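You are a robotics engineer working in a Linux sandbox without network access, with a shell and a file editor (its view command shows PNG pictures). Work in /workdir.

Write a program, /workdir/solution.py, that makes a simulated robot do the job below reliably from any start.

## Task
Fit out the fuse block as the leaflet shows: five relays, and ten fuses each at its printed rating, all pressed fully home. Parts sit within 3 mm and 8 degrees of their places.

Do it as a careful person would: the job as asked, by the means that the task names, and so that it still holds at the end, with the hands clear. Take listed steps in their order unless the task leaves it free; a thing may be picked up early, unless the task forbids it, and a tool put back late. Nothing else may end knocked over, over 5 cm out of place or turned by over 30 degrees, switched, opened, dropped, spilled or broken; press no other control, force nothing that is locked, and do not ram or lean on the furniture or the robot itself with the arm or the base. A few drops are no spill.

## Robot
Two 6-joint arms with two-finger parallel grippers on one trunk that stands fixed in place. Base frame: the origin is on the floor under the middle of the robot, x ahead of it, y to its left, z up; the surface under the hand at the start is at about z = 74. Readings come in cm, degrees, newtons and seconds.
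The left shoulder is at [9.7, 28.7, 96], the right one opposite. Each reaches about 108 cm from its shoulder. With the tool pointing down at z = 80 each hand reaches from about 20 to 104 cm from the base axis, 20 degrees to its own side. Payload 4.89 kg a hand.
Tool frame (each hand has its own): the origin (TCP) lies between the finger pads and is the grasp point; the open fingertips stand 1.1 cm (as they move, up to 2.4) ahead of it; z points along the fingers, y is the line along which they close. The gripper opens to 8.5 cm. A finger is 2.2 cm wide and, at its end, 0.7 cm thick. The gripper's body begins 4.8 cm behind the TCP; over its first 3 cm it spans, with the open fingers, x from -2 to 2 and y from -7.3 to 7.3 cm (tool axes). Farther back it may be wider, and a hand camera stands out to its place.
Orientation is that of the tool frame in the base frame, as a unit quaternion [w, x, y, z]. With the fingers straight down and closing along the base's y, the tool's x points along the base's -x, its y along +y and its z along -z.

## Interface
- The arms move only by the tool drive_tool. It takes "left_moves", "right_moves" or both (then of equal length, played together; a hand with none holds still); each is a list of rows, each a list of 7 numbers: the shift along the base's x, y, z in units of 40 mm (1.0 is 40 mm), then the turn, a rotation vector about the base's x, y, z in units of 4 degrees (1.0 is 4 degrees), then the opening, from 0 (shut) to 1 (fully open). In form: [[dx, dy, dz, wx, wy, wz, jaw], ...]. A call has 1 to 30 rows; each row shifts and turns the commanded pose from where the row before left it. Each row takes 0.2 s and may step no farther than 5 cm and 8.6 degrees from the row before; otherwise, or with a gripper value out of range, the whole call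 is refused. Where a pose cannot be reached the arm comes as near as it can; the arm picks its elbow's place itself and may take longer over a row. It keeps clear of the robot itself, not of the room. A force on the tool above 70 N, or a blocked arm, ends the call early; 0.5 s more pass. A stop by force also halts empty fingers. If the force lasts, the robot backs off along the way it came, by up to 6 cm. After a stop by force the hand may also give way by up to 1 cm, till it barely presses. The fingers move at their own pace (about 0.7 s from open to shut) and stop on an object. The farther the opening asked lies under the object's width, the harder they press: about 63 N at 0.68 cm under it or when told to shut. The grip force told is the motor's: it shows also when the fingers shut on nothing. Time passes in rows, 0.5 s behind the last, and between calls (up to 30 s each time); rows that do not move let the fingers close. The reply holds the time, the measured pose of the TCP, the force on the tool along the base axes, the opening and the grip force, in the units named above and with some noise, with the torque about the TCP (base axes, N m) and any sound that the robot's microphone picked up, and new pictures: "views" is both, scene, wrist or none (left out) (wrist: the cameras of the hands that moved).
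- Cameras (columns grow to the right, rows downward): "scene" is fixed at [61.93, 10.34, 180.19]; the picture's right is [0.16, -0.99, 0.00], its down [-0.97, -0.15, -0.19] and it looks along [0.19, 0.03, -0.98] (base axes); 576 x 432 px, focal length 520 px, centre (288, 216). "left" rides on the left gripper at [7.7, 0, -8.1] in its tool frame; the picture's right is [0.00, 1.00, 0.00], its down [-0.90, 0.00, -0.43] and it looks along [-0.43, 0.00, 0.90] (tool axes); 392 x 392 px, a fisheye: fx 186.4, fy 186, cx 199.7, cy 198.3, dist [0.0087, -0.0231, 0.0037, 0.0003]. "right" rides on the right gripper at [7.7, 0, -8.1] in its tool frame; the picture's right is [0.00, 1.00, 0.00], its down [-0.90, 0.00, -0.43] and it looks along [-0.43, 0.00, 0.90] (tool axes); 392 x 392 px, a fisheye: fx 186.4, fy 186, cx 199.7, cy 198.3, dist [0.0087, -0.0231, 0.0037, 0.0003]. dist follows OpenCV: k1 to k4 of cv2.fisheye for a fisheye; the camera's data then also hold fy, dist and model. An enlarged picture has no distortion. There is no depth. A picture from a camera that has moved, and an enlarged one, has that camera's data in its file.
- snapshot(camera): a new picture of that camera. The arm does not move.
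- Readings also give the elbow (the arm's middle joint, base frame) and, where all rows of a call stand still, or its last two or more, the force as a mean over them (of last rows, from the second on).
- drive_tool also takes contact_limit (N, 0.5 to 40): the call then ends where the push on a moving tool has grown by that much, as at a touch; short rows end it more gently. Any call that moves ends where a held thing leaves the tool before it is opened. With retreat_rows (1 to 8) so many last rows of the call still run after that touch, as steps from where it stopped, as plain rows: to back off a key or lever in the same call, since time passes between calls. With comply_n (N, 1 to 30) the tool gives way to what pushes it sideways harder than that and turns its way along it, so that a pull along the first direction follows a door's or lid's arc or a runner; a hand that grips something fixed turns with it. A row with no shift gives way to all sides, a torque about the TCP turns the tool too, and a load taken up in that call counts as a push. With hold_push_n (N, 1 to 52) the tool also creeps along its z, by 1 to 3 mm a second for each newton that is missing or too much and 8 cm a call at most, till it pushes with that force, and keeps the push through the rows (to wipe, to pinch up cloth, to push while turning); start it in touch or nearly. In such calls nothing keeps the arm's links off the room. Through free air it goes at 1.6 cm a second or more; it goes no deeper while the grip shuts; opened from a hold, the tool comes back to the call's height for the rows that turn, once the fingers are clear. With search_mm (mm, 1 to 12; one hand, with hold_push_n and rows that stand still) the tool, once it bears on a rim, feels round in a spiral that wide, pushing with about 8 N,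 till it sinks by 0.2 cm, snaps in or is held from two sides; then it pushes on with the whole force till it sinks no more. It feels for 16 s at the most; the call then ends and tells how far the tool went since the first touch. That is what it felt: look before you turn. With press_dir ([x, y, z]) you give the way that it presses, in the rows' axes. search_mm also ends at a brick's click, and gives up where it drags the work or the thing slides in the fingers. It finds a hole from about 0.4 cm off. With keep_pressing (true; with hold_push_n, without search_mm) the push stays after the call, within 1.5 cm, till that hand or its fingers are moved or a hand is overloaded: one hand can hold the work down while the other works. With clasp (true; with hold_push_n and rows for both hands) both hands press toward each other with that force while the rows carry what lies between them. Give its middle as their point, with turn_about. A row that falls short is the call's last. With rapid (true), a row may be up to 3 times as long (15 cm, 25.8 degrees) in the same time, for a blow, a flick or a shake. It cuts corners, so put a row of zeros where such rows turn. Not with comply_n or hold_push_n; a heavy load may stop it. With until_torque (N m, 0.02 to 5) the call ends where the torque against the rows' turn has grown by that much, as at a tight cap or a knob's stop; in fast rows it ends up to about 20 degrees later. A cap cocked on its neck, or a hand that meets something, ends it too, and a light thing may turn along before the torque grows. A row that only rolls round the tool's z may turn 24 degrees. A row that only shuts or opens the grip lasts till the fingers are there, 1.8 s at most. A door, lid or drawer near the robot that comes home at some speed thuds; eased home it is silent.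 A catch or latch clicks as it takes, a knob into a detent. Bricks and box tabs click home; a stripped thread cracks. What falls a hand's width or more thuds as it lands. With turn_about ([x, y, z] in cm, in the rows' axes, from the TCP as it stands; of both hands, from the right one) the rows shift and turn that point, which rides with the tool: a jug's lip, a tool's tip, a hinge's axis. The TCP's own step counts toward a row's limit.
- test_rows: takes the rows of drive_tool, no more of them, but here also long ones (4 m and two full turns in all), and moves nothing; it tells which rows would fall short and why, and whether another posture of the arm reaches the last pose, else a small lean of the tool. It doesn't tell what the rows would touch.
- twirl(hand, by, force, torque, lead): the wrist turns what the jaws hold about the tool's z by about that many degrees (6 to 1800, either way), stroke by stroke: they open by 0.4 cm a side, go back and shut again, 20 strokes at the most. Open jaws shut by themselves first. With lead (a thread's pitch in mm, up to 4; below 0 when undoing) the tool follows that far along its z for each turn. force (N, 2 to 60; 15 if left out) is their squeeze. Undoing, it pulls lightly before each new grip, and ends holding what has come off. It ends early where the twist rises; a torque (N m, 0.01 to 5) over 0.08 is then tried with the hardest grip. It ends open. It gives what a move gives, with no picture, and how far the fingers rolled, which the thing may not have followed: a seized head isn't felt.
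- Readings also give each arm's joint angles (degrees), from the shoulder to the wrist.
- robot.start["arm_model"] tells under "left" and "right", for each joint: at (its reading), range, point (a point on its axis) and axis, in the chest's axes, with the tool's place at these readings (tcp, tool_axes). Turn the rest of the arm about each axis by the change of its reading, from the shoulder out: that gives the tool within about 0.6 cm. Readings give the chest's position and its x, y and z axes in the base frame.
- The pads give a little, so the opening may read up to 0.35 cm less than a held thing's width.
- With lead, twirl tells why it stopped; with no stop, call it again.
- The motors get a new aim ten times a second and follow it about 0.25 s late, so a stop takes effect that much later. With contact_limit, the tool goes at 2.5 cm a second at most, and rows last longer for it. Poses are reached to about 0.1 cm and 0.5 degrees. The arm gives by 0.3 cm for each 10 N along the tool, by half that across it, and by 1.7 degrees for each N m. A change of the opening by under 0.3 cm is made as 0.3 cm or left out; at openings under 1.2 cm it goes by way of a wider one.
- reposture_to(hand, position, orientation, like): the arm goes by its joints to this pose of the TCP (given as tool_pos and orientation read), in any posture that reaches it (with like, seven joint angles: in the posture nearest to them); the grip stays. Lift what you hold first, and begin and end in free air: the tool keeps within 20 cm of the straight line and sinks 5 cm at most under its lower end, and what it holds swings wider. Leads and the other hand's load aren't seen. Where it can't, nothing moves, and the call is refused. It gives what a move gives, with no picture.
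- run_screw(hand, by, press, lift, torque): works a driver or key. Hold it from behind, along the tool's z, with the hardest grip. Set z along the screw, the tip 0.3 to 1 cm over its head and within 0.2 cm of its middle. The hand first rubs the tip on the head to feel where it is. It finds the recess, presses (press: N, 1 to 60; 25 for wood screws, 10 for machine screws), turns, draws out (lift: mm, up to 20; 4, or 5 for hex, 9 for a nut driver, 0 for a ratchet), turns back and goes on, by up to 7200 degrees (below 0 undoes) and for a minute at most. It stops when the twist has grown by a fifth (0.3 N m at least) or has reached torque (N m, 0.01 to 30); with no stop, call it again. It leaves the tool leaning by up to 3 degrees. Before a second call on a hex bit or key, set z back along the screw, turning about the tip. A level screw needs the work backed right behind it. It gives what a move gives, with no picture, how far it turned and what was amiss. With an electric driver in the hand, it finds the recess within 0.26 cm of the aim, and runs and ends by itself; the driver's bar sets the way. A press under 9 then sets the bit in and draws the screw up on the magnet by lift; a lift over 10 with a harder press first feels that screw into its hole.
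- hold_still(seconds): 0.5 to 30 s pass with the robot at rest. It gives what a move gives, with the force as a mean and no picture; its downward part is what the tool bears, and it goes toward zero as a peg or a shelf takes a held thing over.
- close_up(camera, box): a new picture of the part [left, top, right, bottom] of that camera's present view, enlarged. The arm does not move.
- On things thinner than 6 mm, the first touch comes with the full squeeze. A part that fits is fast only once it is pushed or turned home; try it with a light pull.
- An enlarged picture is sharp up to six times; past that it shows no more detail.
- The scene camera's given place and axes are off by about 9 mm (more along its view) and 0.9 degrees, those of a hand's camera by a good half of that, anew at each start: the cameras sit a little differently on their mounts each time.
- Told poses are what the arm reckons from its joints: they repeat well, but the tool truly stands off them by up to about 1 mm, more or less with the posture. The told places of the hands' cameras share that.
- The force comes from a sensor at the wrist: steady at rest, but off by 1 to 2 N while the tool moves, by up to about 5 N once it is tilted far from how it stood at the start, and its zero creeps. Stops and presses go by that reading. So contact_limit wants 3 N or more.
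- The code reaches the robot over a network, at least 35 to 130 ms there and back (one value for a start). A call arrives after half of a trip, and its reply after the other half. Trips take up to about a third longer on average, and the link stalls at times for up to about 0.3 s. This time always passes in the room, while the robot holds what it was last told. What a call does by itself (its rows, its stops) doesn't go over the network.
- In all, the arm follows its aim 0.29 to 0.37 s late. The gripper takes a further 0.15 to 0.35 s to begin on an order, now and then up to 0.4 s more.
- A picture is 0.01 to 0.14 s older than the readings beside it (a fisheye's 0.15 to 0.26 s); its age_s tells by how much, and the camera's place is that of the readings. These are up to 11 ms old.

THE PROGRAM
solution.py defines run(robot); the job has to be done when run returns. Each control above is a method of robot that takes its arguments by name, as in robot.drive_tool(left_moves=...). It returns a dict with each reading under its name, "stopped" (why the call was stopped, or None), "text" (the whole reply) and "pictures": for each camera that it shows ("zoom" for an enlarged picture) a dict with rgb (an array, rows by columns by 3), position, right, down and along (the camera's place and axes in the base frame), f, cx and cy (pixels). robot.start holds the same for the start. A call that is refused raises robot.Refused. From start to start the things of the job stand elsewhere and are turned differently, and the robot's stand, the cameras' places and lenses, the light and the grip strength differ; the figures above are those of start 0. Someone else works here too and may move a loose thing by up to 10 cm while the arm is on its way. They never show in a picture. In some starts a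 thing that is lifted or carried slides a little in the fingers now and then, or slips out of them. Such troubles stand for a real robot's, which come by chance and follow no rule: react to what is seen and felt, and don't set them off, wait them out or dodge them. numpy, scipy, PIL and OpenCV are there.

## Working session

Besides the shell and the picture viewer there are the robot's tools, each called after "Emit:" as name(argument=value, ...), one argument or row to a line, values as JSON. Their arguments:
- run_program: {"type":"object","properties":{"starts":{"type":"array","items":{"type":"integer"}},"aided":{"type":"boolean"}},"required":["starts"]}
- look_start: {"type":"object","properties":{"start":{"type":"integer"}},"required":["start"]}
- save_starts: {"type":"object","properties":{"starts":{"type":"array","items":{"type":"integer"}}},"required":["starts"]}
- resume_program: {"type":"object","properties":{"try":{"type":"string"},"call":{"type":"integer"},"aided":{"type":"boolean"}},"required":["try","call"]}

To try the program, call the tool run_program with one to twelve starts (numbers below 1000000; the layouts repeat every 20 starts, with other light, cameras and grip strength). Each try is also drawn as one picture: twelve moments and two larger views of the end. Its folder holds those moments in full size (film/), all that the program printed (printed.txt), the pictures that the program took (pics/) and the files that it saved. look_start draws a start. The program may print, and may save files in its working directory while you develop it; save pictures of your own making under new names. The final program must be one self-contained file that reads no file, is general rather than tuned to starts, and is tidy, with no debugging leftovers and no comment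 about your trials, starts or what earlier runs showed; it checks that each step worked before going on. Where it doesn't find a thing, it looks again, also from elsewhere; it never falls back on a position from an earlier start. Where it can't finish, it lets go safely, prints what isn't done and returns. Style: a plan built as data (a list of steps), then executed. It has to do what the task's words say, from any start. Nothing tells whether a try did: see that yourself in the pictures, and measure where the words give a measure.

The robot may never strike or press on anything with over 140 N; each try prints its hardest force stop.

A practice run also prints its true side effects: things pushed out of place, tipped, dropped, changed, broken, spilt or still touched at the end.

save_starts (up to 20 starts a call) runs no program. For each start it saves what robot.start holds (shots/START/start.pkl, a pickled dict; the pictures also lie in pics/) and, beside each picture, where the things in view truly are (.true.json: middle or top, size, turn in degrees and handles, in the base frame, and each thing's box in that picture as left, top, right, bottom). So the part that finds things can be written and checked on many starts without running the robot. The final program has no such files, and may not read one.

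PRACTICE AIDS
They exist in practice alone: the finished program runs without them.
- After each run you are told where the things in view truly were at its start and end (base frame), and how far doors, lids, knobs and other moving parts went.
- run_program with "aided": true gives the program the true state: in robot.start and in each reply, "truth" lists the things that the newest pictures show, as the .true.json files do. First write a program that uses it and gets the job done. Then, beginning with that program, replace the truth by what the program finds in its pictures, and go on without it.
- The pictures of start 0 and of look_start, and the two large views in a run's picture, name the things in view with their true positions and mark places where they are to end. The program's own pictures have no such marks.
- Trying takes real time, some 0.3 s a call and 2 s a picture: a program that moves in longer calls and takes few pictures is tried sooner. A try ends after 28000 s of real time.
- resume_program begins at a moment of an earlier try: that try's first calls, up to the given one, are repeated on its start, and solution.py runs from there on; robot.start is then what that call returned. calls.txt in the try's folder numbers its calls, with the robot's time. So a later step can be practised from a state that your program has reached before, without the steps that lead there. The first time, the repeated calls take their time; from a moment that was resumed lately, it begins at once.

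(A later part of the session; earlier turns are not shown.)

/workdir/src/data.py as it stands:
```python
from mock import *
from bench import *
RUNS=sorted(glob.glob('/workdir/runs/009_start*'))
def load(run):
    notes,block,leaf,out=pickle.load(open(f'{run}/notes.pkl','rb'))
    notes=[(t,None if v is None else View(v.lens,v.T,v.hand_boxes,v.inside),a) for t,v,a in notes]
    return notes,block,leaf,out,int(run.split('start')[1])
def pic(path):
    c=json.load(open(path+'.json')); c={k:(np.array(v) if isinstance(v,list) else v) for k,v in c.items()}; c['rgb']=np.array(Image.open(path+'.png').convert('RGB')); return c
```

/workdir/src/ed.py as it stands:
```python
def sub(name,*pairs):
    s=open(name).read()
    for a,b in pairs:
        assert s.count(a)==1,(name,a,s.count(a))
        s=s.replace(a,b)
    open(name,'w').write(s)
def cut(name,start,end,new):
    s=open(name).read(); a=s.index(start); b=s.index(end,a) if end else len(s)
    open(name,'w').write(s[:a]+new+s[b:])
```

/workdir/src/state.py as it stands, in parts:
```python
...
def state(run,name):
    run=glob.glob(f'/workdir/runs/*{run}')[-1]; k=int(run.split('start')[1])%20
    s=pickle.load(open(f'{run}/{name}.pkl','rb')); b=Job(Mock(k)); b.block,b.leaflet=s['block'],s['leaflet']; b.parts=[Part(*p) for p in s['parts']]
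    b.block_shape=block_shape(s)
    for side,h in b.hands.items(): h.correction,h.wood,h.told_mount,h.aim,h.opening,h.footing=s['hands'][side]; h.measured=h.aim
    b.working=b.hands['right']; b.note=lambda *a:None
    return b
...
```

Emit:
run_program(
  starts=[105,106,108,109,113,116,118,119],
  aided=true,
)

```text
start 105: the program ran to its end; ended at 1752 s after 1136 calls; force stops 0; side effects: none; picture: runs/013_start105/film.png
truly, at the start (base frame, cm): green fuse middle [86.4, 34.3, 74.4], turned 61.0 degrees; red fuse middle [64.0, 35.5, 76.2], turned -90.0 degrees; yellow fuse middle [70.3, 23.3, 74.5], turned -89.0 degrees; blue fuse middle [60.2, 24.0, 74.5], turned -103.0 degrees; orange fuse middle [79.9, 35.7, 74.4], turned 90.0 degrees; yellow fuse middle [64.0, 38.1, 76.2], turned -90.0 degrees; green fuse middle [64.0, 32.9, 76.2], turned -90.0 degrees; orange fuse middle [78.0, 18.0, 74.4], turned 129.0 degrees; blue fuse middle [79.1, 29.5, 74.4], turned 15.0 degrees; red fuse middle [74.8, 38.3, 74.4], turned -71.0 degrees; black relay middle [84.8, -24.4, 75.4], turned 122.0 degrees; blue relay middle [45.2, -29.9, 75.4], turned -160.0 degrees; round flasher relay middle [70.3, -13.6, 75.5], turned -53.0 degrees; grey relay middle [47.6, -8.7, 75.4], turned 173.0 degrees; black relay middle [55.2, -22.7, 75.4], turned -131.0 degrees; purple fuse middle [64.0, 40.7, 76.2], turned -90.0 degrees
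truly, at the end (base frame, cm): green fuse middle [64.3, 1.1, 78.8], turned 90.0 degrees; red fuse middle [64.3, 14.1, 78.8], turned -90.0 degrees; yellow fuse middle [64.3, 3.7, 78.9], turned -90.0 degrees; blue fuse middle [64.3, -4.1, 78.8], turned -90.0 degrees; orange fuse middle [64.3, 6.3, 78.8], turned 90.0 degrees; yellow fuse middle [64.3, 11.5, 78.9], turned -90.0 degrees; green fuse middle [64.3, 16.7, 78.9], turned -90.0 degrees; orange fuse middle [64.3, -1.5, 78.8], turned 90.0 degrees; blue fuse middle [64.4, 8.9, 78.9], turned -90.0 degrees; red fuse middle [64.3, -6.7, 78.9], turned 90.0 degrees; black relay middle [69.9, -5.4, 79.2], turned -90.0 degrees; blue relay middle [69.9, 10.2, 79.2], turned -90.0 degrees; round flasher relay middle [69.9, 5.0, 79.5], turned -91.0 degrees; grey relay middle [69.9, -0.2, 79.2], turned -90.0 degrees; black relay middle [69.9, 15.4, 79.2], turned -90.0 degrees
All five relays and ten fuses are home.
1136 calls 1641 s real 15 seated 0 troubles

start 106: the program ran to its end; ended at 7418 s after 3160 calls; force stops 0; side effects: none; picture: runs/013_start106/film.png
truly, at the start (base frame, cm): green fuse middle [85.2, 21.9, 74.4], turned 140.0 degrees; red fuse middle [69.0, 15.5, 76.2], turned -90.0 degrees; yellow fuse middle [71.6, 2.0, 74.6], turned 90.0 degrees; blue fuse middle [69.0, 10.3, 76.2], turned -90.0 degrees; orange fuse middle [91.8, 21.4, 74.4], turned -49.0 degrees; yellow fuse middle [69.0, 18.1, 76.2], turned -90.0 degrees; green fuse middle [69.0, 12.9, 76.2], turned -90.0 degrees; orange fuse middle [82.0, -1.7, 74.4], turned -144.0 degrees; blue fuse middle [84.9, 7.9, 74.4], turned 174.0 degrees; red fuse middle [74.0, 18.1, 76.2], turned -90.0 degrees; black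 relay middle [74.0, -44.2, 76.5], turned -90.0 degrees; blue relay middle [58.8, -48.4, 75.4], turned 13.0 degrees; round flasher relay middle [74.2, -33.8, 75.5], turned 108.0 degrees; grey relay middle [58.2, -29.7, 75.4], turned 131.0 degrees; black relay middle [54.7, -37.2, 75.4], turned 133.0 degrees; purple fuse middle [69.0, 20.7, 76.2], turned -90.0 degrees
truly, at the end (base frame, cm): green fuse middle [69.3, -18.9, 78.8], turned 90.0 degrees; red fuse middle [69.3, -5.9, 78.9], turned -90.0 degrees; yellow fuse middle [69.3, -16.3, 78.9], turned -90.0 degrees; blue fuse middle [69.3, -11.1, 78.9], turned -90.0 degrees; orange fuse middle [69.3, -13.7, 78.9], turned 90.0 degrees; yellow fuse middle [69.3, -8.5, 78.8], turned -90.0 degrees; green fuse middle [69.3, -3.3, 78.9], turned -90.0 degrees; orange fuse middle [69.3, -21.5, 78.9], turned -90.0 degrees; blue fuse middle [69.3, -24.1, 78.9], turned -90.0 degrees; red fuse middle [69.3, -26.7, 78.9], turned -90.0 degrees; black relay middle [74.9, -4.6, 79.2], turned -90.0 degrees; blue relay middle [74.9, -9.8, 79.2], turned -90.0 degrees; round flasher relay middle [79.0, -44.2, 76.1], turned 8.0 degrees; grey relay middle [74.9, -20.2, 79.2], turned -89.0 degrees; black relay middle [74.9, -25.4, 79.2], turned -90.0 degrees
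Not done: flasher in place 3, 50 A fuse in place 10
3160 calls 7667 s real 13 seated 44 troubles

start 108: the program ran to its end; ended at 1505 s after 937 calls; force stops 0; side effects: none; picture: runs/013_start108/film.png
truly, at the start (base frame, cm): green fuse middle [64.0, 30.5, 76.2], turned -90.0 degrees; red fuse middle [59.0, 30.5, 76.2], turned -90.0 degrees; yellow fuse middle [60.6, 17.7, 74.6], turned 103.0 degrees; blue fuse middle [59.0, 25.3, 76.2], turned -90.0 degrees; orange fuse middle [65.1, 42.5, 74.4], turned 167.0 degrees; yellow fuse middle [59.0, 33.1, 76.2], turned -90.0 degrees; green fuse middle [59.0, 27.9, 76.2], turned -90.0 degrees; orange fuse middle [78.3, 20.2, 74.4], turned 87.0 degrees; blue fuse middle [64.0, 27.9, 76.2], turned -90.0 degrees; red fuse middle [80.5, 31.7, 74.4], turned 14.0 degrees; black relay middle [71.8, -20.0, 75.4], turned 86.0 degrees; blue relay middle [46.2, -32.5, 75.4], turned -67.0 degrees; round flasher relay middle [65.5, -18.7, 75.5], turned -67.0 degrees; grey relay middle [53.8, -20.4, 75.4], turned -49.0 degrees; black relay middle [59.0, -29.2, 76.5], turned -90.0 degrees; purple fuse middle [59.0, 35.7, 76.2], turned -90.0 degrees
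truly, at the end (base frame, cm): green fuse middle [59.3, -3.9, 78.9], turned -90.0 degrees; red fuse middle [59.3, 9.1, 78.9], turned -90.0 degrees; yellow fuse middle [59.3, -1.3, 78.9], turned 90.0 degrees; blue fuse middle [59.3, 3.9, 78.9], turned -90.0 degrees; orange fuse middle [59.3, 1.3, 78.9], turned 90.0 degrees; yellow fuse middle [59.3, 6.5, 78.8], turned -90.0 degrees; green fuse middle [59.3, 11.7, 78.9], turned -90.0 degrees; orange fuse middle [59.3, -6.5, 78.9], turned 90.0 degrees; blue fuse middle [59.3, -9.1, 78.8], turned -90.0 degrees; red fuse middle [59.3, -11.7, 78.9], turned 90.0 degrees; black relay middle [64.9, -10.4, 79.2], turned -90.0 degrees; blue relay middle [64.9, 5.2, 79.2], turned -90.0 degrees; round flasher relay middle [64.9, 0.0, 79.5], turned -91.0 degrees; grey relay middle [64.9, -5.2, 79.2], turned -90.0 degrees; black relay middle [64.9, 10.4, 79.2], turned -90.0 degrees
All five relays and ten fuses are home.
937 calls 1366 s real 15 seated 1 troubles

start 109: the program ran to its end; ended at 1433 s after 895 calls; force stops 0; side effects: none; picture: runs/013_start109/film.png
truly, at the start (base frame, cm): green fuse middle [80.4, 16.7, 74.4], turned 147.0 degrees; red fuse middle [69.0, 25.5, 76.2], turned -90.0 degrees; yellow fuse middle [82.8, -2.8, 74.4], turned 130.0 degrees; blue fuse middle [69.0, 20.3, 76.2], turned -90.0 degrees; orange fuse middle [81.4, 36.0, 74.4], turned -145.0 degrees; yellow fuse middle [69.0, 28.1, 76.2], turned -90.0 degrees; green fuse middle [69.0, 22.9, 76.2], turned -90.0 degrees; orange fuse middle [85.0, 6.1, 74.4], turned 169.0 degrees; blue fuse middle [74.0, 22.9, 76.2], turned -90.0 degrees; red fuse middle [74.0, 28.1, 76.2], turned -90.0 degrees; black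 relay middle [74.0, -34.2, 76.5], turned -90.0 degrees; blue relay middle [58.3, -31.3, 75.4], turned -67.0 degrees; round flasher relay middle [81.3, -23.6, 75.5], turned 52.0 degrees; grey relay middle [71.1, -21.6, 75.7], turned -98.0 degrees; black relay middle [69.0, -34.2, 76.5], turned -90.0 degrees; purple fuse middle [69.0, 30.7, 76.2], turned -90.0 degrees
truly, at the end (base frame, cm): green fuse middle [69.3, -8.9, 78.8], turned 90.0 degrees; red fuse middle [69.3, 4.1, 78.9], turned -90.0 degrees; yellow fuse middle [69.3, -6.3, 78.8], turned 90.0 degrees; blue fuse middle [69.3, -1.1, 78.9], turned -90.0 degrees; orange fuse middle [69.3, -3.7, 78.9], turned 90.0 degrees; yellow fuse middle [69.3, 1.5, 78.8], turned -90.0 degrees; green fuse middle [69.3, 6.7, 78.9], turned -90.0 degrees; orange fuse middle [69.3, -11.5, 78.9], turned 90.0 degrees; blue fuse middle [69.3, -14.1, 78.8], turned -90.0 degrees; red fuse middle [69.3, -16.7, 78.9], turned -90.0 degrees; black relay middle [74.9, 5.4, 79.2], turned -90.0 degrees; blue relay middle [74.9, 0.2, 79.2], turned -89.0 degrees; round flasher relay middle [74.9, -5.0, 79.5], turned -90.0 degrees; grey relay middle [74.9, -10.2, 79.2], turned -90.0 degrees; black relay middle [74.9, -15.4, 79.2], turned -90.0 degrees
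All five relays and ten fuses are home.
895 calls 1309 s real 15 seated 0 troubles

start 113: the program ran to its end; ended at 1799 s after 1108 calls; force stops 0; side effects: none; picture: runs/013_start113/film.png
truly, at the start (base frame, cm): green fuse middle [102.4, 18.4, 74.4], turned 44.0 degrees; red fuse middle [84.0, 20.5, 76.2], turned -90.0 degrees; yellow fuse middle [88.7, 6.4, 74.7], turned 90.0 degrees; blue fuse middle [71.5, -4.6, 74.4], turned -172.0 degrees; orange fuse middle [107.3, 24.6, 74.4], turned 90.0 degrees; yellow fuse middle [84.0, 23.1, 76.2], turned -90.0 degrees; green fuse middle [84.0, 17.9, 76.2], turned -90.0 degrees; orange fuse middle [96.9, 5.0, 74.4], turned -178.0 degrees; blue fuse middle [92.9, 16.2, 74.4], turned 180.0 degrees; red fuse middle [98.4, 12.5, 74.4], turned 167.0 degrees; black relay middle [97.3, -41.9, 75.4], turned -116.0 degrees; blue relay middle [84.0, -44.2, 76.5], turned -90.0 degrees; round flasher relay middle [99.1, -30.5, 75.5], turned -75.0 degrees; grey relay middle [79.1, -29.9, 75.4], turned -141.0 degrees; black relay middle [84.0, -39.2, 76.5], turned -90.0 degrees; purple fuse middle [84.0, 25.7, 76.2], turned -90.0 degrees
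truly, at the end (base frame, cm): green fuse middle [84.3, -13.9, 78.8], turned 90.0 degrees; red fuse middle [84.3, -0.9, 78.8], turned -90.0 degrees; yellow fuse middle [84.3, -11.3, 78.9], turned -90.0 degrees; blue fuse middle [84.3, -6.1, 78.9], turned -90.0 degrees; orange fuse middle [84.3, -16.5, 78.9], turned 90.0 degrees; yellow fuse middle [84.3, -3.5, 78.8], turned -90.0 degrees; green fuse middle [84.3, 1.7, 78.9], turned -90.0 degrees; orange fuse middle [84.3, -8.7, 78.8], turned -90.0 degrees; blue fuse middle [84.3, -19.1, 78.9], turned -90.0 degrees; red fuse middle [84.3, -21.7, 78.9], turned -90.0 degrees; black relay middle [89.9, -20.4, 79.2], turned -90.0 degrees; blue relay middle [89.9, -4.8, 79.2], turned -90.0 degrees; round flasher relay middle [89.9, -10.0, 79.5], turned -90.0 degrees; grey relay middle [89.9, -15.2, 79.2], turned -90.0 degrees; black relay middle [89.9, 0.4, 79.2], turned -89.0 degrees
All five relays and ten fuses are home.
1108 calls 1584 s real 15 seated 3 troubles

start 116: the program ran to its end; ended at 2040 s after 1297 calls; force stops 0; side effects: none; picture: runs/013_start116/film.png
truly, at the start (base frame, cm): green fuse middle [82.6, 27.0, 74.4], turned -146.0 degrees; red fuse middle [56.6, 27.2, 74.4], turned -173.0 degrees; yellow fuse middle [74.7, 15.3, 74.4], turned -105.0 degrees; blue fuse middle [45.2, 12.8, 74.4], turned -61.0 degrees; orange fuse middle [78.2, 41.7, 74.4], turned 63.0 degrees; yellow fuse middle [45.1, 33.5, 74.4], turned 140.0 degrees; green fuse middle [64.0, 22.9, 76.2], turned -90.0 degrees; orange fuse middle [69.0, 20.3, 76.2], turned -90.0 degrees; blue fuse middle [69.0, 22.9, 76.2], turned -90.0 degrees; red fuse middle [81.3, 34.5, 74.4], turned -18.0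 degrees; black relay middle [69.0, -34.2, 76.5], turned -90.0 degrees; blue relay middle [77.2, -35.2, 75.4], turned 141.0 degrees; round flasher relay middle [69.0, -29.2, 76.8], turned -90.0 degrees; grey relay middle [63.4, -22.9, 75.5], turned -90.0 degrees; black relay middle [54.2, -39.7, 75.4], turned -109.0 degrees; purple fuse middle [64.0, 30.7, 76.2], turned -90.0 degrees
truly, at the end (base frame, cm): green fuse middle [64.3, -8.9, 78.9], turned 90.0 degrees; red fuse middle [64.3, -16.7, 78.9], turned -90.0 degrees; yellow fuse middle [64.3, -6.3, 78.8], turned -90.0 degrees; blue fuse middle [64.3, -14.1, 78.9], turned -90.0 degrees; orange fuse middle [64.3, -11.5, 78.9], turned 90.0 degrees; yellow fuse middle [64.3, 1.5, 78.9], turned 90.0 degrees; green fuse middle [64.3, 6.7, 78.8], turned -90.0 degrees; orange fuse middle [64.3, -3.7, 79.0], turned -90.0 degrees; blue fuse middle [64.3, -1.1, 78.8], turned -90.0 degrees; red fuse middle [64.3, 4.1, 78.9], turned 90.0 degrees; black relay middle [69.9, 5.4, 79.2], turned -90.0 degrees; blue relay middle [69.9, 0.2, 79.2], turned -89.0 degrees; round flasher relay middle [69.9, -4.9, 79.5], turned -89.0 degrees; grey relay middle [69.9, -10.2, 79.2], turned -90.0 degrees; black relay middle [69.9, -15.4, 79.2], turned -90.0 degrees
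All five relays and ten fuses are home.
1297 calls 1916 s real 15 seated 4 troubles

start 118: the program ran to its end; ended at 1907 s after 1180 calls; force stops 0; side effects: none; picture: runs/013_start118/film.png
truly, at the start (base frame, cm): green fuse middle [73.0, 28.8, 74.4], turned -177.0 degrees; red fuse middle [64.0, 30.5, 76.2], turned -90.0 degrees; yellow fuse middle [76.4, 15.2, 74.4], turned 114.0 degrees; blue fuse middle [64.0, 25.3, 76.2], turned -90.0 degrees; orange fuse middle [78.9, 34.5, 74.4], turned -154.0 degrees; yellow fuse middle [58.8, 37.1, 74.4], turned 66.0 degrees; green fuse middle [48.2, 15.3, 74.4], turned 90.0 degrees; orange fuse middle [68.0, 19.0, 74.6], turned -90.0 degrees; blue fuse middle [76.1, 23.3, 74.4], turned -9.0 degrees; red fuse middle [69.0, 33.1, 76.2], turned -90.0 degrees; black relay middle [81.6, -29.8, 75.4], turned -157.0 degrees; blue relay middle [64.0, -34.2, 76.5], turned -90.0 degrees; round flasher relay middle [78.0, -15.4, 75.5], turned 169.0 degrees; grey relay middle [52.1, -23.7, 75.4], turned -174.0 degrees; black relay middle [57.5, -35.4, 75.4], turned -1.0 degrees; purple fuse middle [64.0, 35.7, 76.2], turned -90.0 degrees
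truly, at the end (base frame, cm): green fuse middle [64.3, -3.9, 79.0], turned 90.0 degrees; red fuse middle [64.3, 9.1, 78.9], turned -90.0 degrees; yellow fuse middle [64.3, -1.3, 78.9], turned 90.0 degrees; blue fuse middle [64.3, 3.9, 78.8], turned -90.0 degrees; orange fuse middle [64.3, 1.3, 78.9], turned -90.0 degrees; yellow fuse middle [64.3, 6.5, 78.8], turned 90.0 degrees; green fuse middle [64.3, 11.7, 78.9], turned 90.0 degrees; orange fuse middle [64.3, -6.5, 78.9], turned 90.0 degrees; blue fuse middle [64.3, -9.1, 78.9], turned 90.0 degrees; red fuse middle [64.3, -11.7, 78.9], turned -90.0 degrees; black relay middle [69.9, -10.4, 79.2], turned -90.0 degrees; blue relay middle [69.9, 5.2, 79.2], turned -90.0 degrees; round flasher relay middle [69.9, 0.0, 79.5], turned -90.0 degrees; grey relay middle [69.9, -5.2, 79.2], turned -90.0 degrees; black relay middle [69.9, 10.4, 79.2], turned -90.0 degrees
All five relays and ten fuses are home.
1180 calls 1723 s real 15 seated 1 troubles

start 119: the program ran to its end; ended at 1764 s after 1052 calls; force stops 0; side effects: none; picture: runs/013_start119/film.png
truly, at the start (base frame, cm): green fuse middle [93.5, 40.2, 74.4], turned -109.0 degrees; red fuse middle [74.0, 35.5, 76.2], turned -90.0 degrees; yellow fuse middle [83.1, 25.1, 74.4], turned 158.0 degrees; blue fuse middle [74.0, 30.3, 76.2], turned -90.0 degrees; orange fuse middle [83.5, 46.8, 74.4], turned -75.0 degrees; yellow fuse middle [76.6, 45.7, 74.5], turned 139.0 degrees; green fuse middle [74.0, 32.9, 76.2], turned -90.0 degrees; orange fuse middle [91.1, 32.7, 74.4], turned -178.0 degrees; blue fuse middle [84.2, 35.8, 74.4], turned 26.0 degrees; red fuse middle [83.7, 41.8, 74.4], turned 83.0 degrees; black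 relay middle [87.0, -19.6, 75.4], turned 165.0 degrees; blue relay middle [70.8, -36.8, 75.4], turned 79.0 degrees; round flasher relay middle [80.5, -13.4, 75.5], turned 85.0 degrees; grey relay middle [74.0, -19.2, 76.5], turned -90.0 degrees; black relay middle [74.0, -24.2, 76.5], turned -90.0 degrees; purple fuse middle [74.0, 40.7, 76.2], turned -90.0 degrees
truly, at the end (base frame, cm): green fuse middle [74.3, 1.1, 78.9], turned -90.0 degrees; red fuse middle [74.3, 14.1, 78.9], turned -90.0 degrees; yellow fuse middle [74.3, 11.5, 78.9], turned 90.0 degrees; blue fuse middle [74.3, 8.9, 78.9], turned -90.0 degrees; orange fuse middle [74.3, 6.3, 78.8], turned -90.0 degrees; yellow fuse middle [74.3, 3.7, 78.9], turned 90.0 degrees; green fuse middle [74.3, 16.7, 78.9], turned -90.0 degrees; orange fuse middle [74.3, -1.5, 78.9], turned 90.0 degrees; blue fuse middle [74.3, -4.1, 78.9], turned 90.0 degrees; red fuse middle [74.3, -6.7, 78.9], turned 90.0 degrees; black relay middle [79.9, -5.4, 79.2], turned -90.0 degrees; blue relay middle [79.9, 10.2, 79.2], turned -90.0 degrees; round flasher relay middle [79.9, 5.0, 79.5], turned -91.0 degrees; grey relay middle [79.9, -0.2, 79.2], turned -90.0 degrees; black relay middle [79.9, 15.4, 79.2], turned -90.0 degrees
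All five relays and ten fuses are home.
1052 calls 1538 s real 15 seated 1 troubles
```

```bash
cd /workdir
for s in 105 108 109 113 116 118 119; do echo "== $s"; grep -E "TROUBLE|STOPPED|HEARD|poor|DRAW|before" runs/013_start$s/log.txt | cut -c1-150;  grep -A2 "DRAW" runs/013_start$s/log.txt | grep identify; done; echo; grep -E "TROUBLE" runs/013_start106/log.txt | cut -c6-80 | sort | uniq -c | sort -rn
```

```text
== 105
 354 before flasher [3.7, -18.6, -2.9]
 361 DRAW flasher [5. 0. 0.] [ 0.4 -1.   0.6] None
 867 before 20 A fuse [3.8, 18.2, -4.0]
 874 DRAW 20 A fuse [4.3 2.5 0. ] [-2.5 -0.6  7.2] None
 368 identify flasher 2.94 [5.7, -19.0, -3.0]
 881 identify 20 A fuse 3.69 [7.5, 20.1, -4.0]
== 108
 142 TROUBLE the blue relay is no longer where it was
 348 before flasher [4.0, -18.7, -2.9]
 355 DRAW flasher [5. 0. 0.] [ 0.6 -0.5  0.5] None
 362 before flasher [5.4, -17.6, -2.9]
 368 DRAW flasher [ 3.5 -3.5  0. ] [0.  0.  0.8] None
 362 identify flasher 2.97 [5.4, -17.6, -3.1]
 375 identify flasher 2.97 [8.4, -18.1, -3.2]
== 109
 271 before grey relay [-0.5, -16.6, -2.6]
 278 DRAW grey relay [-4.3 -2.5  0. ] [1.8 2.3 6.2] None
 285 before grey relay [-4.0, -18.6, -2.8]
 292 DRAW grey relay [-5.  0.  0.] [ 2.7 -1.   7. ] None
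 285 identify grey relay 3.80 [-4.0, -18.6, -2.8]
 299 identify grey relay 3.90 [-8.3, -18.5, -3.0]
== 113
 627    STOPPED stopped in row 4 (left hand): the held thing left the tool; the commanded pose is now the measured one
 627 TROUBLE the 30 A fuse slipped out of the fingers
 731 TROUBLE the 40 A fuse is no longer where it was
 906 before 20 A fuse [2.2, 16.4, -3.8]
 911 DRAW 20 A fuse [-4.8  1.3  0. ] [1.6 0.9 5.4] None
 918 before 20 A fuse [-2.5, 17.7, -3.9]
 925 DRAW 20 A fuse [ 4.8 -1.3  0. ] [-1.6  0.6  6.9] None
 946    STOPPED stopped in row 12 (left hand): the held thing left the tool; the commanded pose is now the measured one
 946 TROUBLE the left hand was stopped on its way (stopped in row 12 (left hand): the held thing left the tool; the commanded pose is now the measured
 918 identify 20 A fuse 3.36 [-2.5, 17.7, -4.0]
 932 identify 20 A fuse 3.53 [2.3, 16.7, -3.8]
== 116
 156    STOPPED stopped in row 8 (right hand): the held thing left the tool; the commanded pose is now the measured one
 156 TROUBLE the right hand was stopped on its way (stopped in row 8 (right hand): the held thing left the tool; the commanded pose is now the measure
 285 before flasher [4.0, -18.3, -2.8]
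 292 DRAW flasher [ 4.8 -1.3  0. ] [-1.   0.2  0.8] None
 355 before grey relay [-3.0, -17.9, -2.8]
 362 DRAW grey relay [-4.8 -1.3  0. ] [ 1.3 -0.2  5.1] None
 802    STOPPED stopped in row 30 (left hand): the held thing left the tool; the commanded pose is now the measured one
 802    HEARD thud
 802 TROUBLE the left hand was stopped on its way (stopped in row 30 (left hand): the held thing left the tool; the commanded pose is now the measured
 870 before 60 A fuse [-34.6, 34.0, -3.9]
 874 TROUBLE the right hand was stopped on its way (None)
 889 before 60 A fuse [-34.6, 34.1, -3.9]
 896 DRAW 60 A fuse [5. 0. 0.] [-1.7 -0.5  5.8] None
 903 before 60 A fuse [-29.7, 34.0, -3.9]
 910 DRAW 60 A fuse [2.5 4.3 0. ] [-0.9 -4.3  8.2] None
 917 before 60 A fuse [-27.2, 38.3, -3.9]
 924 DRAW 60 A fuse [0. 5. 0.] [ 0.7 -3.5  6.2] None
 931 before 60 A fuse [-27.1, 43.1, -3.9]
 937 DRAW 60 A fuse [0. 5. 0.] [-0.1 -2.5  6.1] None
 944 before 60 A fuse [-27.1, 48.1, -3.9]
 951 DRAW 60 A fuse [2.5 4.3 0. ] [-1.5 -2.9  5.6] None
1239 TROUBLE the grey relay doesn't go into its place
 299 identify flasher 3.27 [6.3, -19.3, -3.2]
 369 identify grey relay 3.87 [-7.2, -19.1, -2.9]
 903 identify 60 A fuse 3.53 [-29.7, 34.0, -4.0]
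 917 identify 60 A fuse 3.53 [-27.2, 38.3, -4.0]
 931 identify 60 A fuse 3.54 [-27.1, 43.1, -4.0]
 944 identify 60 A fuse 3.55 [-27.1, 48.1, -4.0]
 958 identify 60 A fuse 3.50 [-24.7, 52.3, -4.0]
== 118
 866 TROUBLE the 60 A fuse doesn't go into its place
 922 before 40 A fuse [1.5, 19.0, -3.8]
 929 DRAW 40 A fuse [5. 0. 0.] [-0.2  1.1  0.2] None
1098 before 50 A fuse [-2.1, 9.1, 1.2]
1105 DRAW 50 A fuse [0. 5. 0.] [0.4 1.1 0. ] None
1154    HEARD pop
 936 identify 40 A fuse 3.32 [3.6, 18.7, -4.0]
1113 identify 50 A fuse 3.18 [-2.1, 9.1, 1.2]
== 119
 778 TROUBLE the 50 A fuse is no longer where it was
 825 before 20 A fuse [0.2, 40.8, -3.9]
 832 DRAW 20 A fuse [0. 5. 0.] [ 0.9 -5.5  7.5] None
 839 before 20 A fuse [0.4, 41.1, -3.9]
 846 DRAW 20 A fuse [0. 5. 0.] [-0.3 -3.   6.3] None
1029    HEARD pop
 839 identify 20 A fuse 3.52 [0.4, 41.1, -3.9]
 853 identify 20 A fuse 3.73 [0.5, 45.5, -4.0]

     22 TROUBLE the fingertips didn't meet the 50 A fuse
     11 TROUBLE the fingertips can't get at the flasher
      3 TROUBLE the fingers didn't close on the 50 A fuse
      3 TROUBLE the 50 A fuse is no longer where it was
      3 TROUBLE no way for [('flasher', (3.4, 0.0))], missing Counter({'flasher': 1
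      1 TROUBLE the right hand was stopped on its way (stopped in row 20 (right han
      1 TROUBLE the 50 A fuse doesn't go into its place
```

```bash
cd /workdir; n=$(grep -m1 "doesn't go into" runs/013_start106/log.txt | awk '{print $1}'); echo $n; grep -n -m3 TROUBLE runs/013_start106/log.txt | cut -c1-100; awk -v n=$n '$1>=n-95 && $1<=n+45' runs/013_start106/log.txt | cut -c1-110 | grep -v " seat "
```

```text
2786
96: 347 TROUBLE the right hand was stopped on its way (stopped in row 20 (right hand): the held thin
120: 483 TROUBLE the fingertips can't get at the flasher
137: 596 TROUBLE the fingertips can't get at the flasher
2695 identify 50 A fuse 2.09 [-2.5, -11.5, 3.7]
2701 identify 50 A fuse 1.90 [-1.9, -11.5, 4.2]
2704 identify 50 A fuse 2.69 [-2.4, -11.8, 1.4]
2704   cost 14.0
2707  relook 50 A fuse 2.31 d=[0.05, -0.26, -0.07] 5.1
2707 TRANSFER 50 A fuse askew>block right w2.92 o4.22 lean 0>0 at [-2.2, -11.7, 0.0]
2711  grip 2.92 2.93 F[-0.4, -0.5, 0.6]
2712  gripped 0.36 d=[-0.04, -0.04, 0.2] r=-0.3
2713    HEARD pop
2716  load 0.81 d=[0.0, -0.0, 0.01] r=0.1
2721  lower block (0, 0) h=1.90 F[-0.4, 0.0, 1.1] 
2724  load 0.84 d=[0.0, 0.0, -0.0] r=0.2
2729  lower block (0, 0.17) h=1.93 F[-0.1, -0.8, 0.8] 
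2733  load 0.83 d=[-0.0, 0.0, -0.0] r=0.1
2738  lower block (0, 0) h=1.91 F[-0.4, 0.3, 0.6] 
2743  load 0.83 d=[-0.0, -0.0, 0.0] r=-0.1
2748  lower block (0, -0.17) h=1.10 F[0.4, -0.5, 0.3] 
2753  load 0.86 d=[0.11, 0.0, 0.01] r=4.5 SLID
2758  lower block (0.2, 0) h=1.85 F[-0.1, -0.2, 0.9] 
2763  load 0.89 d=[-0.01, -0.0, 0.01] r=-0.1
2768  lower block (-0.2, 0) h=1.82 F[-0.3, -0.3, 1.1] 
2773  load 0.90 d=[-0.0, 0.0, -0.0] r=0.0
2777  lower block (0, 0.33) h=1.70 F[-0.4, 0.2, 1.1] 
2780  load 0.90 d=[-0.0, -0.0, 0.01] r=-0.0
2785  lower block (0, -0.33) h=1.65 F[-0.8, -0.8, -1.2] 
2786 TROUBLE the 50 A fuse doesn't go into its place
2797 identify 50 A fuse 3.90 [-19.6, 1.6, -3.9]
2797   cost 29.9
2802  relook 50 A fuse 3.62 d=[-0.03, 0.02, -0.04] 1.1
2802 TRANSFER 50 A fuse bench>holder right w2.92 o4.22 lean 60>30 at [-2.5, 33.1, -2.7]
2807  grip 2.92 2.93 F[-1.4, -0.7, 2.6]
2808  gripped 0.83 d=[-0.01, -0.02, 0.07] r=-2.3
2814  load 0.88 d=[0.05, -0.02, 0.14] r=0.1 SLID
2816  lower holder (0, 0) h=-0.01 F[0.1, -0.1, 0.4] 
2818   cost 14.3
2820  relook 50 A fuse 2.72 d=[0.01, -0.0, 0.03] 1.1
2820 TRANSFER 50 A fuse holder>block right w2.92 o4.22 lean 15>15 at [-2.2, -11.7, 0.0]
2824  grip 2.92 2.88 F[-0.2, -0.4, 0.1]
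2825  gripped 0.62 d=[0.03, -0.01, -0.01] r=-0.2
2831  load 0.86 d=[0.0, 0.0, -0.0] r=-0.0
```

```bash
cd /workdir; awk '$1>=785 && $1<=868' runs/013_start118/log.txt | cut -c1-110 | grep -v " seat "; echo ...; awk '$1>=1025' runs/013_start118/log.txt | cut -c1-110 | grep -v " seat " | grep -B3 -A2 -E "press|pop|DRAW" | head -50
```

```text
 785   cost 28.4
 790  relook 60 A fuse 2.67 d=[-0.11, 0.0, -0.08] 0.1
 790 TRANSFER 60 A fuse bench>holder left w2.92 o4.22 lean 45>45 at [-2.5, 25.3, -2.7]
 796  grip 2.92 2.92 F[2.5, 3.0, 0.8]
 797  gripped 0.23 d=[-0.02, -0.04, 0.01] r=0.4
 803  load 1.00 d=[0.6, 0.0, -0.25] r=12.1 SLID
 807  lower holder (0, 0) h=1.92 F[0.6, 2.5, 1.5] 
 810  load 1.00 d=[-0.0, 0.0, -0.0] r=-0.0
 814  lower holder (0, 0.17) h=1.91 F[0.8, 2.2, 0.8] 
 819  load 1.00 d=[0.0, -0.0, 0.0] r=0.0
 823  lower holder (0, 0) h=1.91 F[0.7, 2.7, 0.8] 
 828  load 1.00 d=[0.0, -0.0, 0.0] r=0.0
 832  lower holder (0, -0.17) h=1.91 F[0.9, 2.1, 0.3] 
 837  load 1.00 d=[-0.0, 0.0, -0.0] r=-0.0
 841  lower holder (0.2, 0) h=1.90 F[0.8, 1.8, 1.3] 
 844  load 1.00 d=[-0.0, 0.0, -0.0] r=0.0
 848  lower holder (-0.2, 0) h=1.90 F[0.7, 1.6, 1.1] 
 853  load 1.00 d=[0.0, -0.0, 0.0] r=0.0
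 857  lower holder (0, 0.33) h=1.91 F[1.0, 2.1, 0.7] 
 861  load 1.00 d=[0.0, -0.0, 0.0] r=0.0
 865  lower holder (0, -0.33) h=1.89 F[0.9, 2.3, 0.3] 
 866 TROUBLE the 60 A fuse doesn't go into its place
...
1059 inspect 60 A fuse 2.45 d=[0.01, 0.01, 0.03]
1063 inspect 40 A fuse 2.47 d=[0.01, -0.01, 0.03]
1067 inspect 20 A fuse 1.86 d=[0.07, -0.05, 0.18]
1075   press h=-0.40 F[-6.5, 3.0, 21.2] snap
1081 inspect 20 A fuse 2.47 d=[0.0, -0.01, 0.02]
1085 inspect 30 A fuse 2.36 d=[-0.0, -0.01, 0.04]
--
1094 inspect 60 A fuse 3.05 d=[-0.01, -0.01, 0.03]
1098 inspect 50 A fuse 3.09 d=[-0.01, -0.01, -0.0]
1098 before 50 A fuse [-2.1, 9.1, 1.2]
1105 DRAW 50 A fuse [0. 5. 0.] [0.4 1.1 0. ] None
1113 identify 50 A fuse 3.18 [-2.1, 9.1, 1.2]
1113   cost 8.9
--
1124  gripped 0.58 d=[-0.02, -0.03, -0.0] r=-2.5
1130  load 0.88 d=[-0.0, -0.0, 0.01] r=-0.1
1135  lower block (0, 0) h=0.51 F[-0.4, 1.3, 0.0] 
1138   press h=0.02 F[-3.4, 3.4, 14.4] snap
1141   cost 9.0
1146  relook 20 A fuse 3.26 d=[0.01, -0.08, -0.47] 1.6
1146 TRANSFER 20 A fuse askew>block left w2.92 o4.22 lean 0>1 at [-2.2, 6.5, 0.0]
1152  grip 2.92 2.92 F[-1.3, 0.9, 0.5]
1153  gripped 0.68 d=[-0.01, 0.07, 0.03] r=-0.4
1154    HEARD pop
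1159  load 0.88 d=[0.0, 0.0, -0.0] r=0.0
1164  lower block (0, 0) h=0.56 F[0.8, 1.1, 1.2] 
1168   press h=0.02 F[-4.7, 2.8, 21.9] snap
1175 inspect 50 A fuse 3.15 d=[-0.01, -0.01, 0.01]
1179 inspect 20 A fuse 3.34 d=[-0.02, 0.0, 0.02]
```

```bash
cd /workdir; awk '$1>=1020 && $1<=1058' runs/013_start118/log.txt | cut -c1-110 | grep -v " seat "; echo; awk '$1>=325 && $1<=600' runs/013_start106/log.txt | cut -c1-110 | grep -v " seat " | head -40; cd src; python look.py 013_start118 790,797,803,1044,1045,1046,1047,1048,1049,1050,1067,1081
```

```text
1021 inspect flasher 2.84 d=[-0.03, -0.01, 0.02]
1026 inspect grey relay 2.93 d=[-0.01, 0.0, -0.01]
1030 inspect black relay 2.94 d=[-0.0, 0.01, -0.01]
1035 inspect 30 A fuse 2.43 d=[-0.01, 0.01, -0.04]
1039 inspect 50 A fuse 1.69 d=[-0.06, -0.0, 0.06]
1045 identify 50 A fuse 3.18 [-2.1, 9.1, 1.2]
1049 inspect 20 A fuse 0.00 d=[0.0, 0.0, 0.0]
1055 identify 20 A fuse 3.30 [-2.2, 6.5, 1.0]

 329  load 0.91 d=[0.0, -0.0, -0.0] r=-0.0
 331  lower bench (0, 0) h=0.01 F[-0.3, 0.3, 0.7] 
 333   cost 20.7
 338  relook flasher 2.93 d=[-0.01, -0.07, 0.02] 0.9
 338 TRANSFER flasher bench>tray right w2.92 o4.22 lean 45>45 at [2.5, -34.2, -2.7]
 344  grip 2.92 2.97 F[1.4, 1.2, 0.8]
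 345  gripped 0.80 d=[-0.03, -0.01, 0.01] r=0.5
 347    STOPPED stopped in row 20 (right hand): the held thing left the tool; the commanded pose is now the me
 347 TROUBLE the right hand was stopped on its way (stopped in row 20 (right hand): the held thing left the to
 351 identify grey relay 1.67 [2.7, -29.1, -1.9]
 357 identify flasher 2.33 [2.1, -29.1, -1.3]
 357 before flasher [2.1, -29.1, -1.3]
 364 DRAW flasher [5. 0. 0.] [-0.4  0.5  0.3] None
 386 identify grey relay 1.59 [3.3, -27.1, -2.1]
 389 identify flasher 1.51 [3.9, -34.8, -1.0]
 392 identify grey relay 1.66 [-3.2, -23.7, -0.4]
 404 identify flasher 1.82 [7.5, -29.3, -2.0]
 461 identify 50 A fuse 3.38 [-2.5, 30.5, -2.2]
 461 identify 30 A fuse 3.01 [-2.5, 27.9, -2.2]
 461 identify 20 A fuse 3.38 [-2.5, 33.1, -2.2]
 461 identify 50 A fuse 3.01 [2.5, 33.1, -2.2]
 461 identify 60 A fuse 2.80 [-2.5, 25.3, -2.2]
 461 identify 100 A fuse 2.70 [-2.5, 35.7, -2.2]
 461 identify 70 A fuse 2.24 [-2.5, 22.7, -2.2]
 465 identify grey relay 1.69 [-3.2, -34.1, -0.5]
 468 identify grey relay 1.58 [3.2, -21.4, -2.1]
 471 identify grey relay 1.75 [2.9, -37.0, -2.1]
 474 identify grey relay 1.55 [-3.4, -21.4, -2.1]
 477 identify grey relay 1.70 [-3.3, -37.1, -2.2]
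 480 identify grey relay 1.66 [4.5, -15.0, -2.3]
 483 identify flasher 2.29 [3.3, -12.2, -2.9]
 483 before flasher [3.3, -12.2, -2.8]
 483 TROUBLE the fingertips can't get at the flasher
 496 identify black relay 2.54 [2.9, -12.5, -3.0]
 499 identify black relay 2.38 [-2.9, -13.1, -2.3]
 502 identify grey relay 1.84 [4.4, -14.6, -2.5]
 514 identify flasher 1.53 [2.6, -33.0, -2.9]
 534 identify flasher 1.78 [7.5, -29.3, -2.1]
 583 identify 50 A fuse 3.39 [-2.5, 30.5, -2.2]
 583 identify 30 A fuse 3.12 [-2.5, 27.9, -2.2]
```

View /workdir/v/a.png

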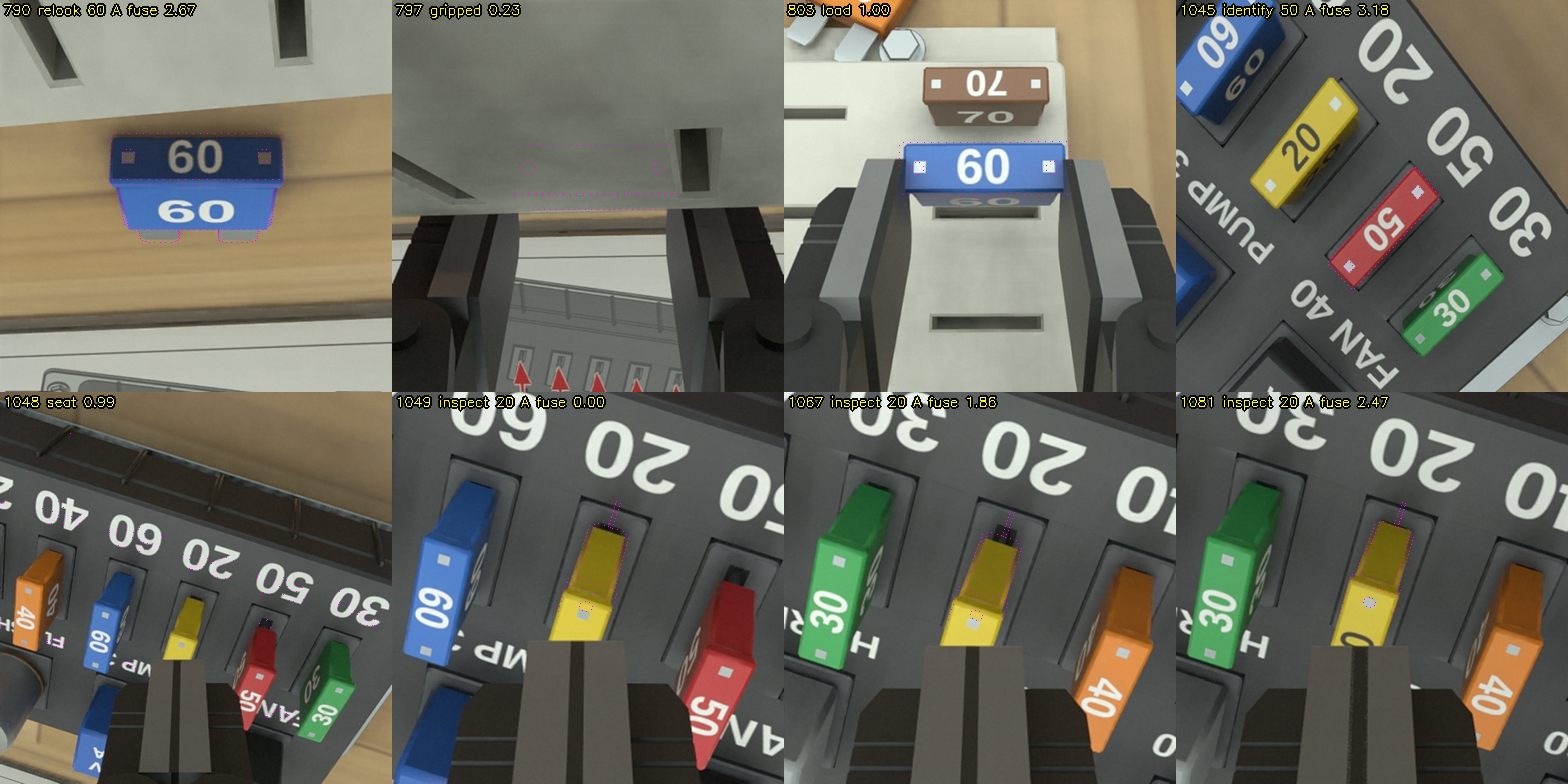

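```bash
cd /workdir/src; python look.py 013_start106 357,404,534,483,496,499,502,2695,2701,2704,2707,2712;  awk '$1>=600' ../runs/013_start106/log.txt | grep -E "TROUBLE|TRANSFER 50|before 50|inspect 50" | cut -c1-100 | head -12;
```

```text
 725 TROUBLE the fingertips can't get at the flasher
 744 TROUBLE the fingertips can't get at the flasher
 760 TROUBLE the fingertips can't get at the flasher
 868 TROUBLE the fingertips can't get at the flasher
 883 TROUBLE the fingertips can't get at the flasher
 997 TROUBLE the fingertips can't get at the flasher
1121 TROUBLE the fingertips can't get at the flasher
1135 TROUBLE the fingertips can't get at the flasher
1149 TROUBLE the fingertips can't get at the flasher
1382 TROUBLE no way for [('flasher', (3.4, 0.0))], missing Counter({'flasher': 1})
1415 TRANSFER 50 A fuse holder>block right w2.92 o4.22 lean 0>0 at [-2.2, 9.1, 0.0]
1532 TRANSFER 50 A fuse holder>block left w0.89 o2.19 lean 15>15 at [-2.2, -11.7, 0.0]
```

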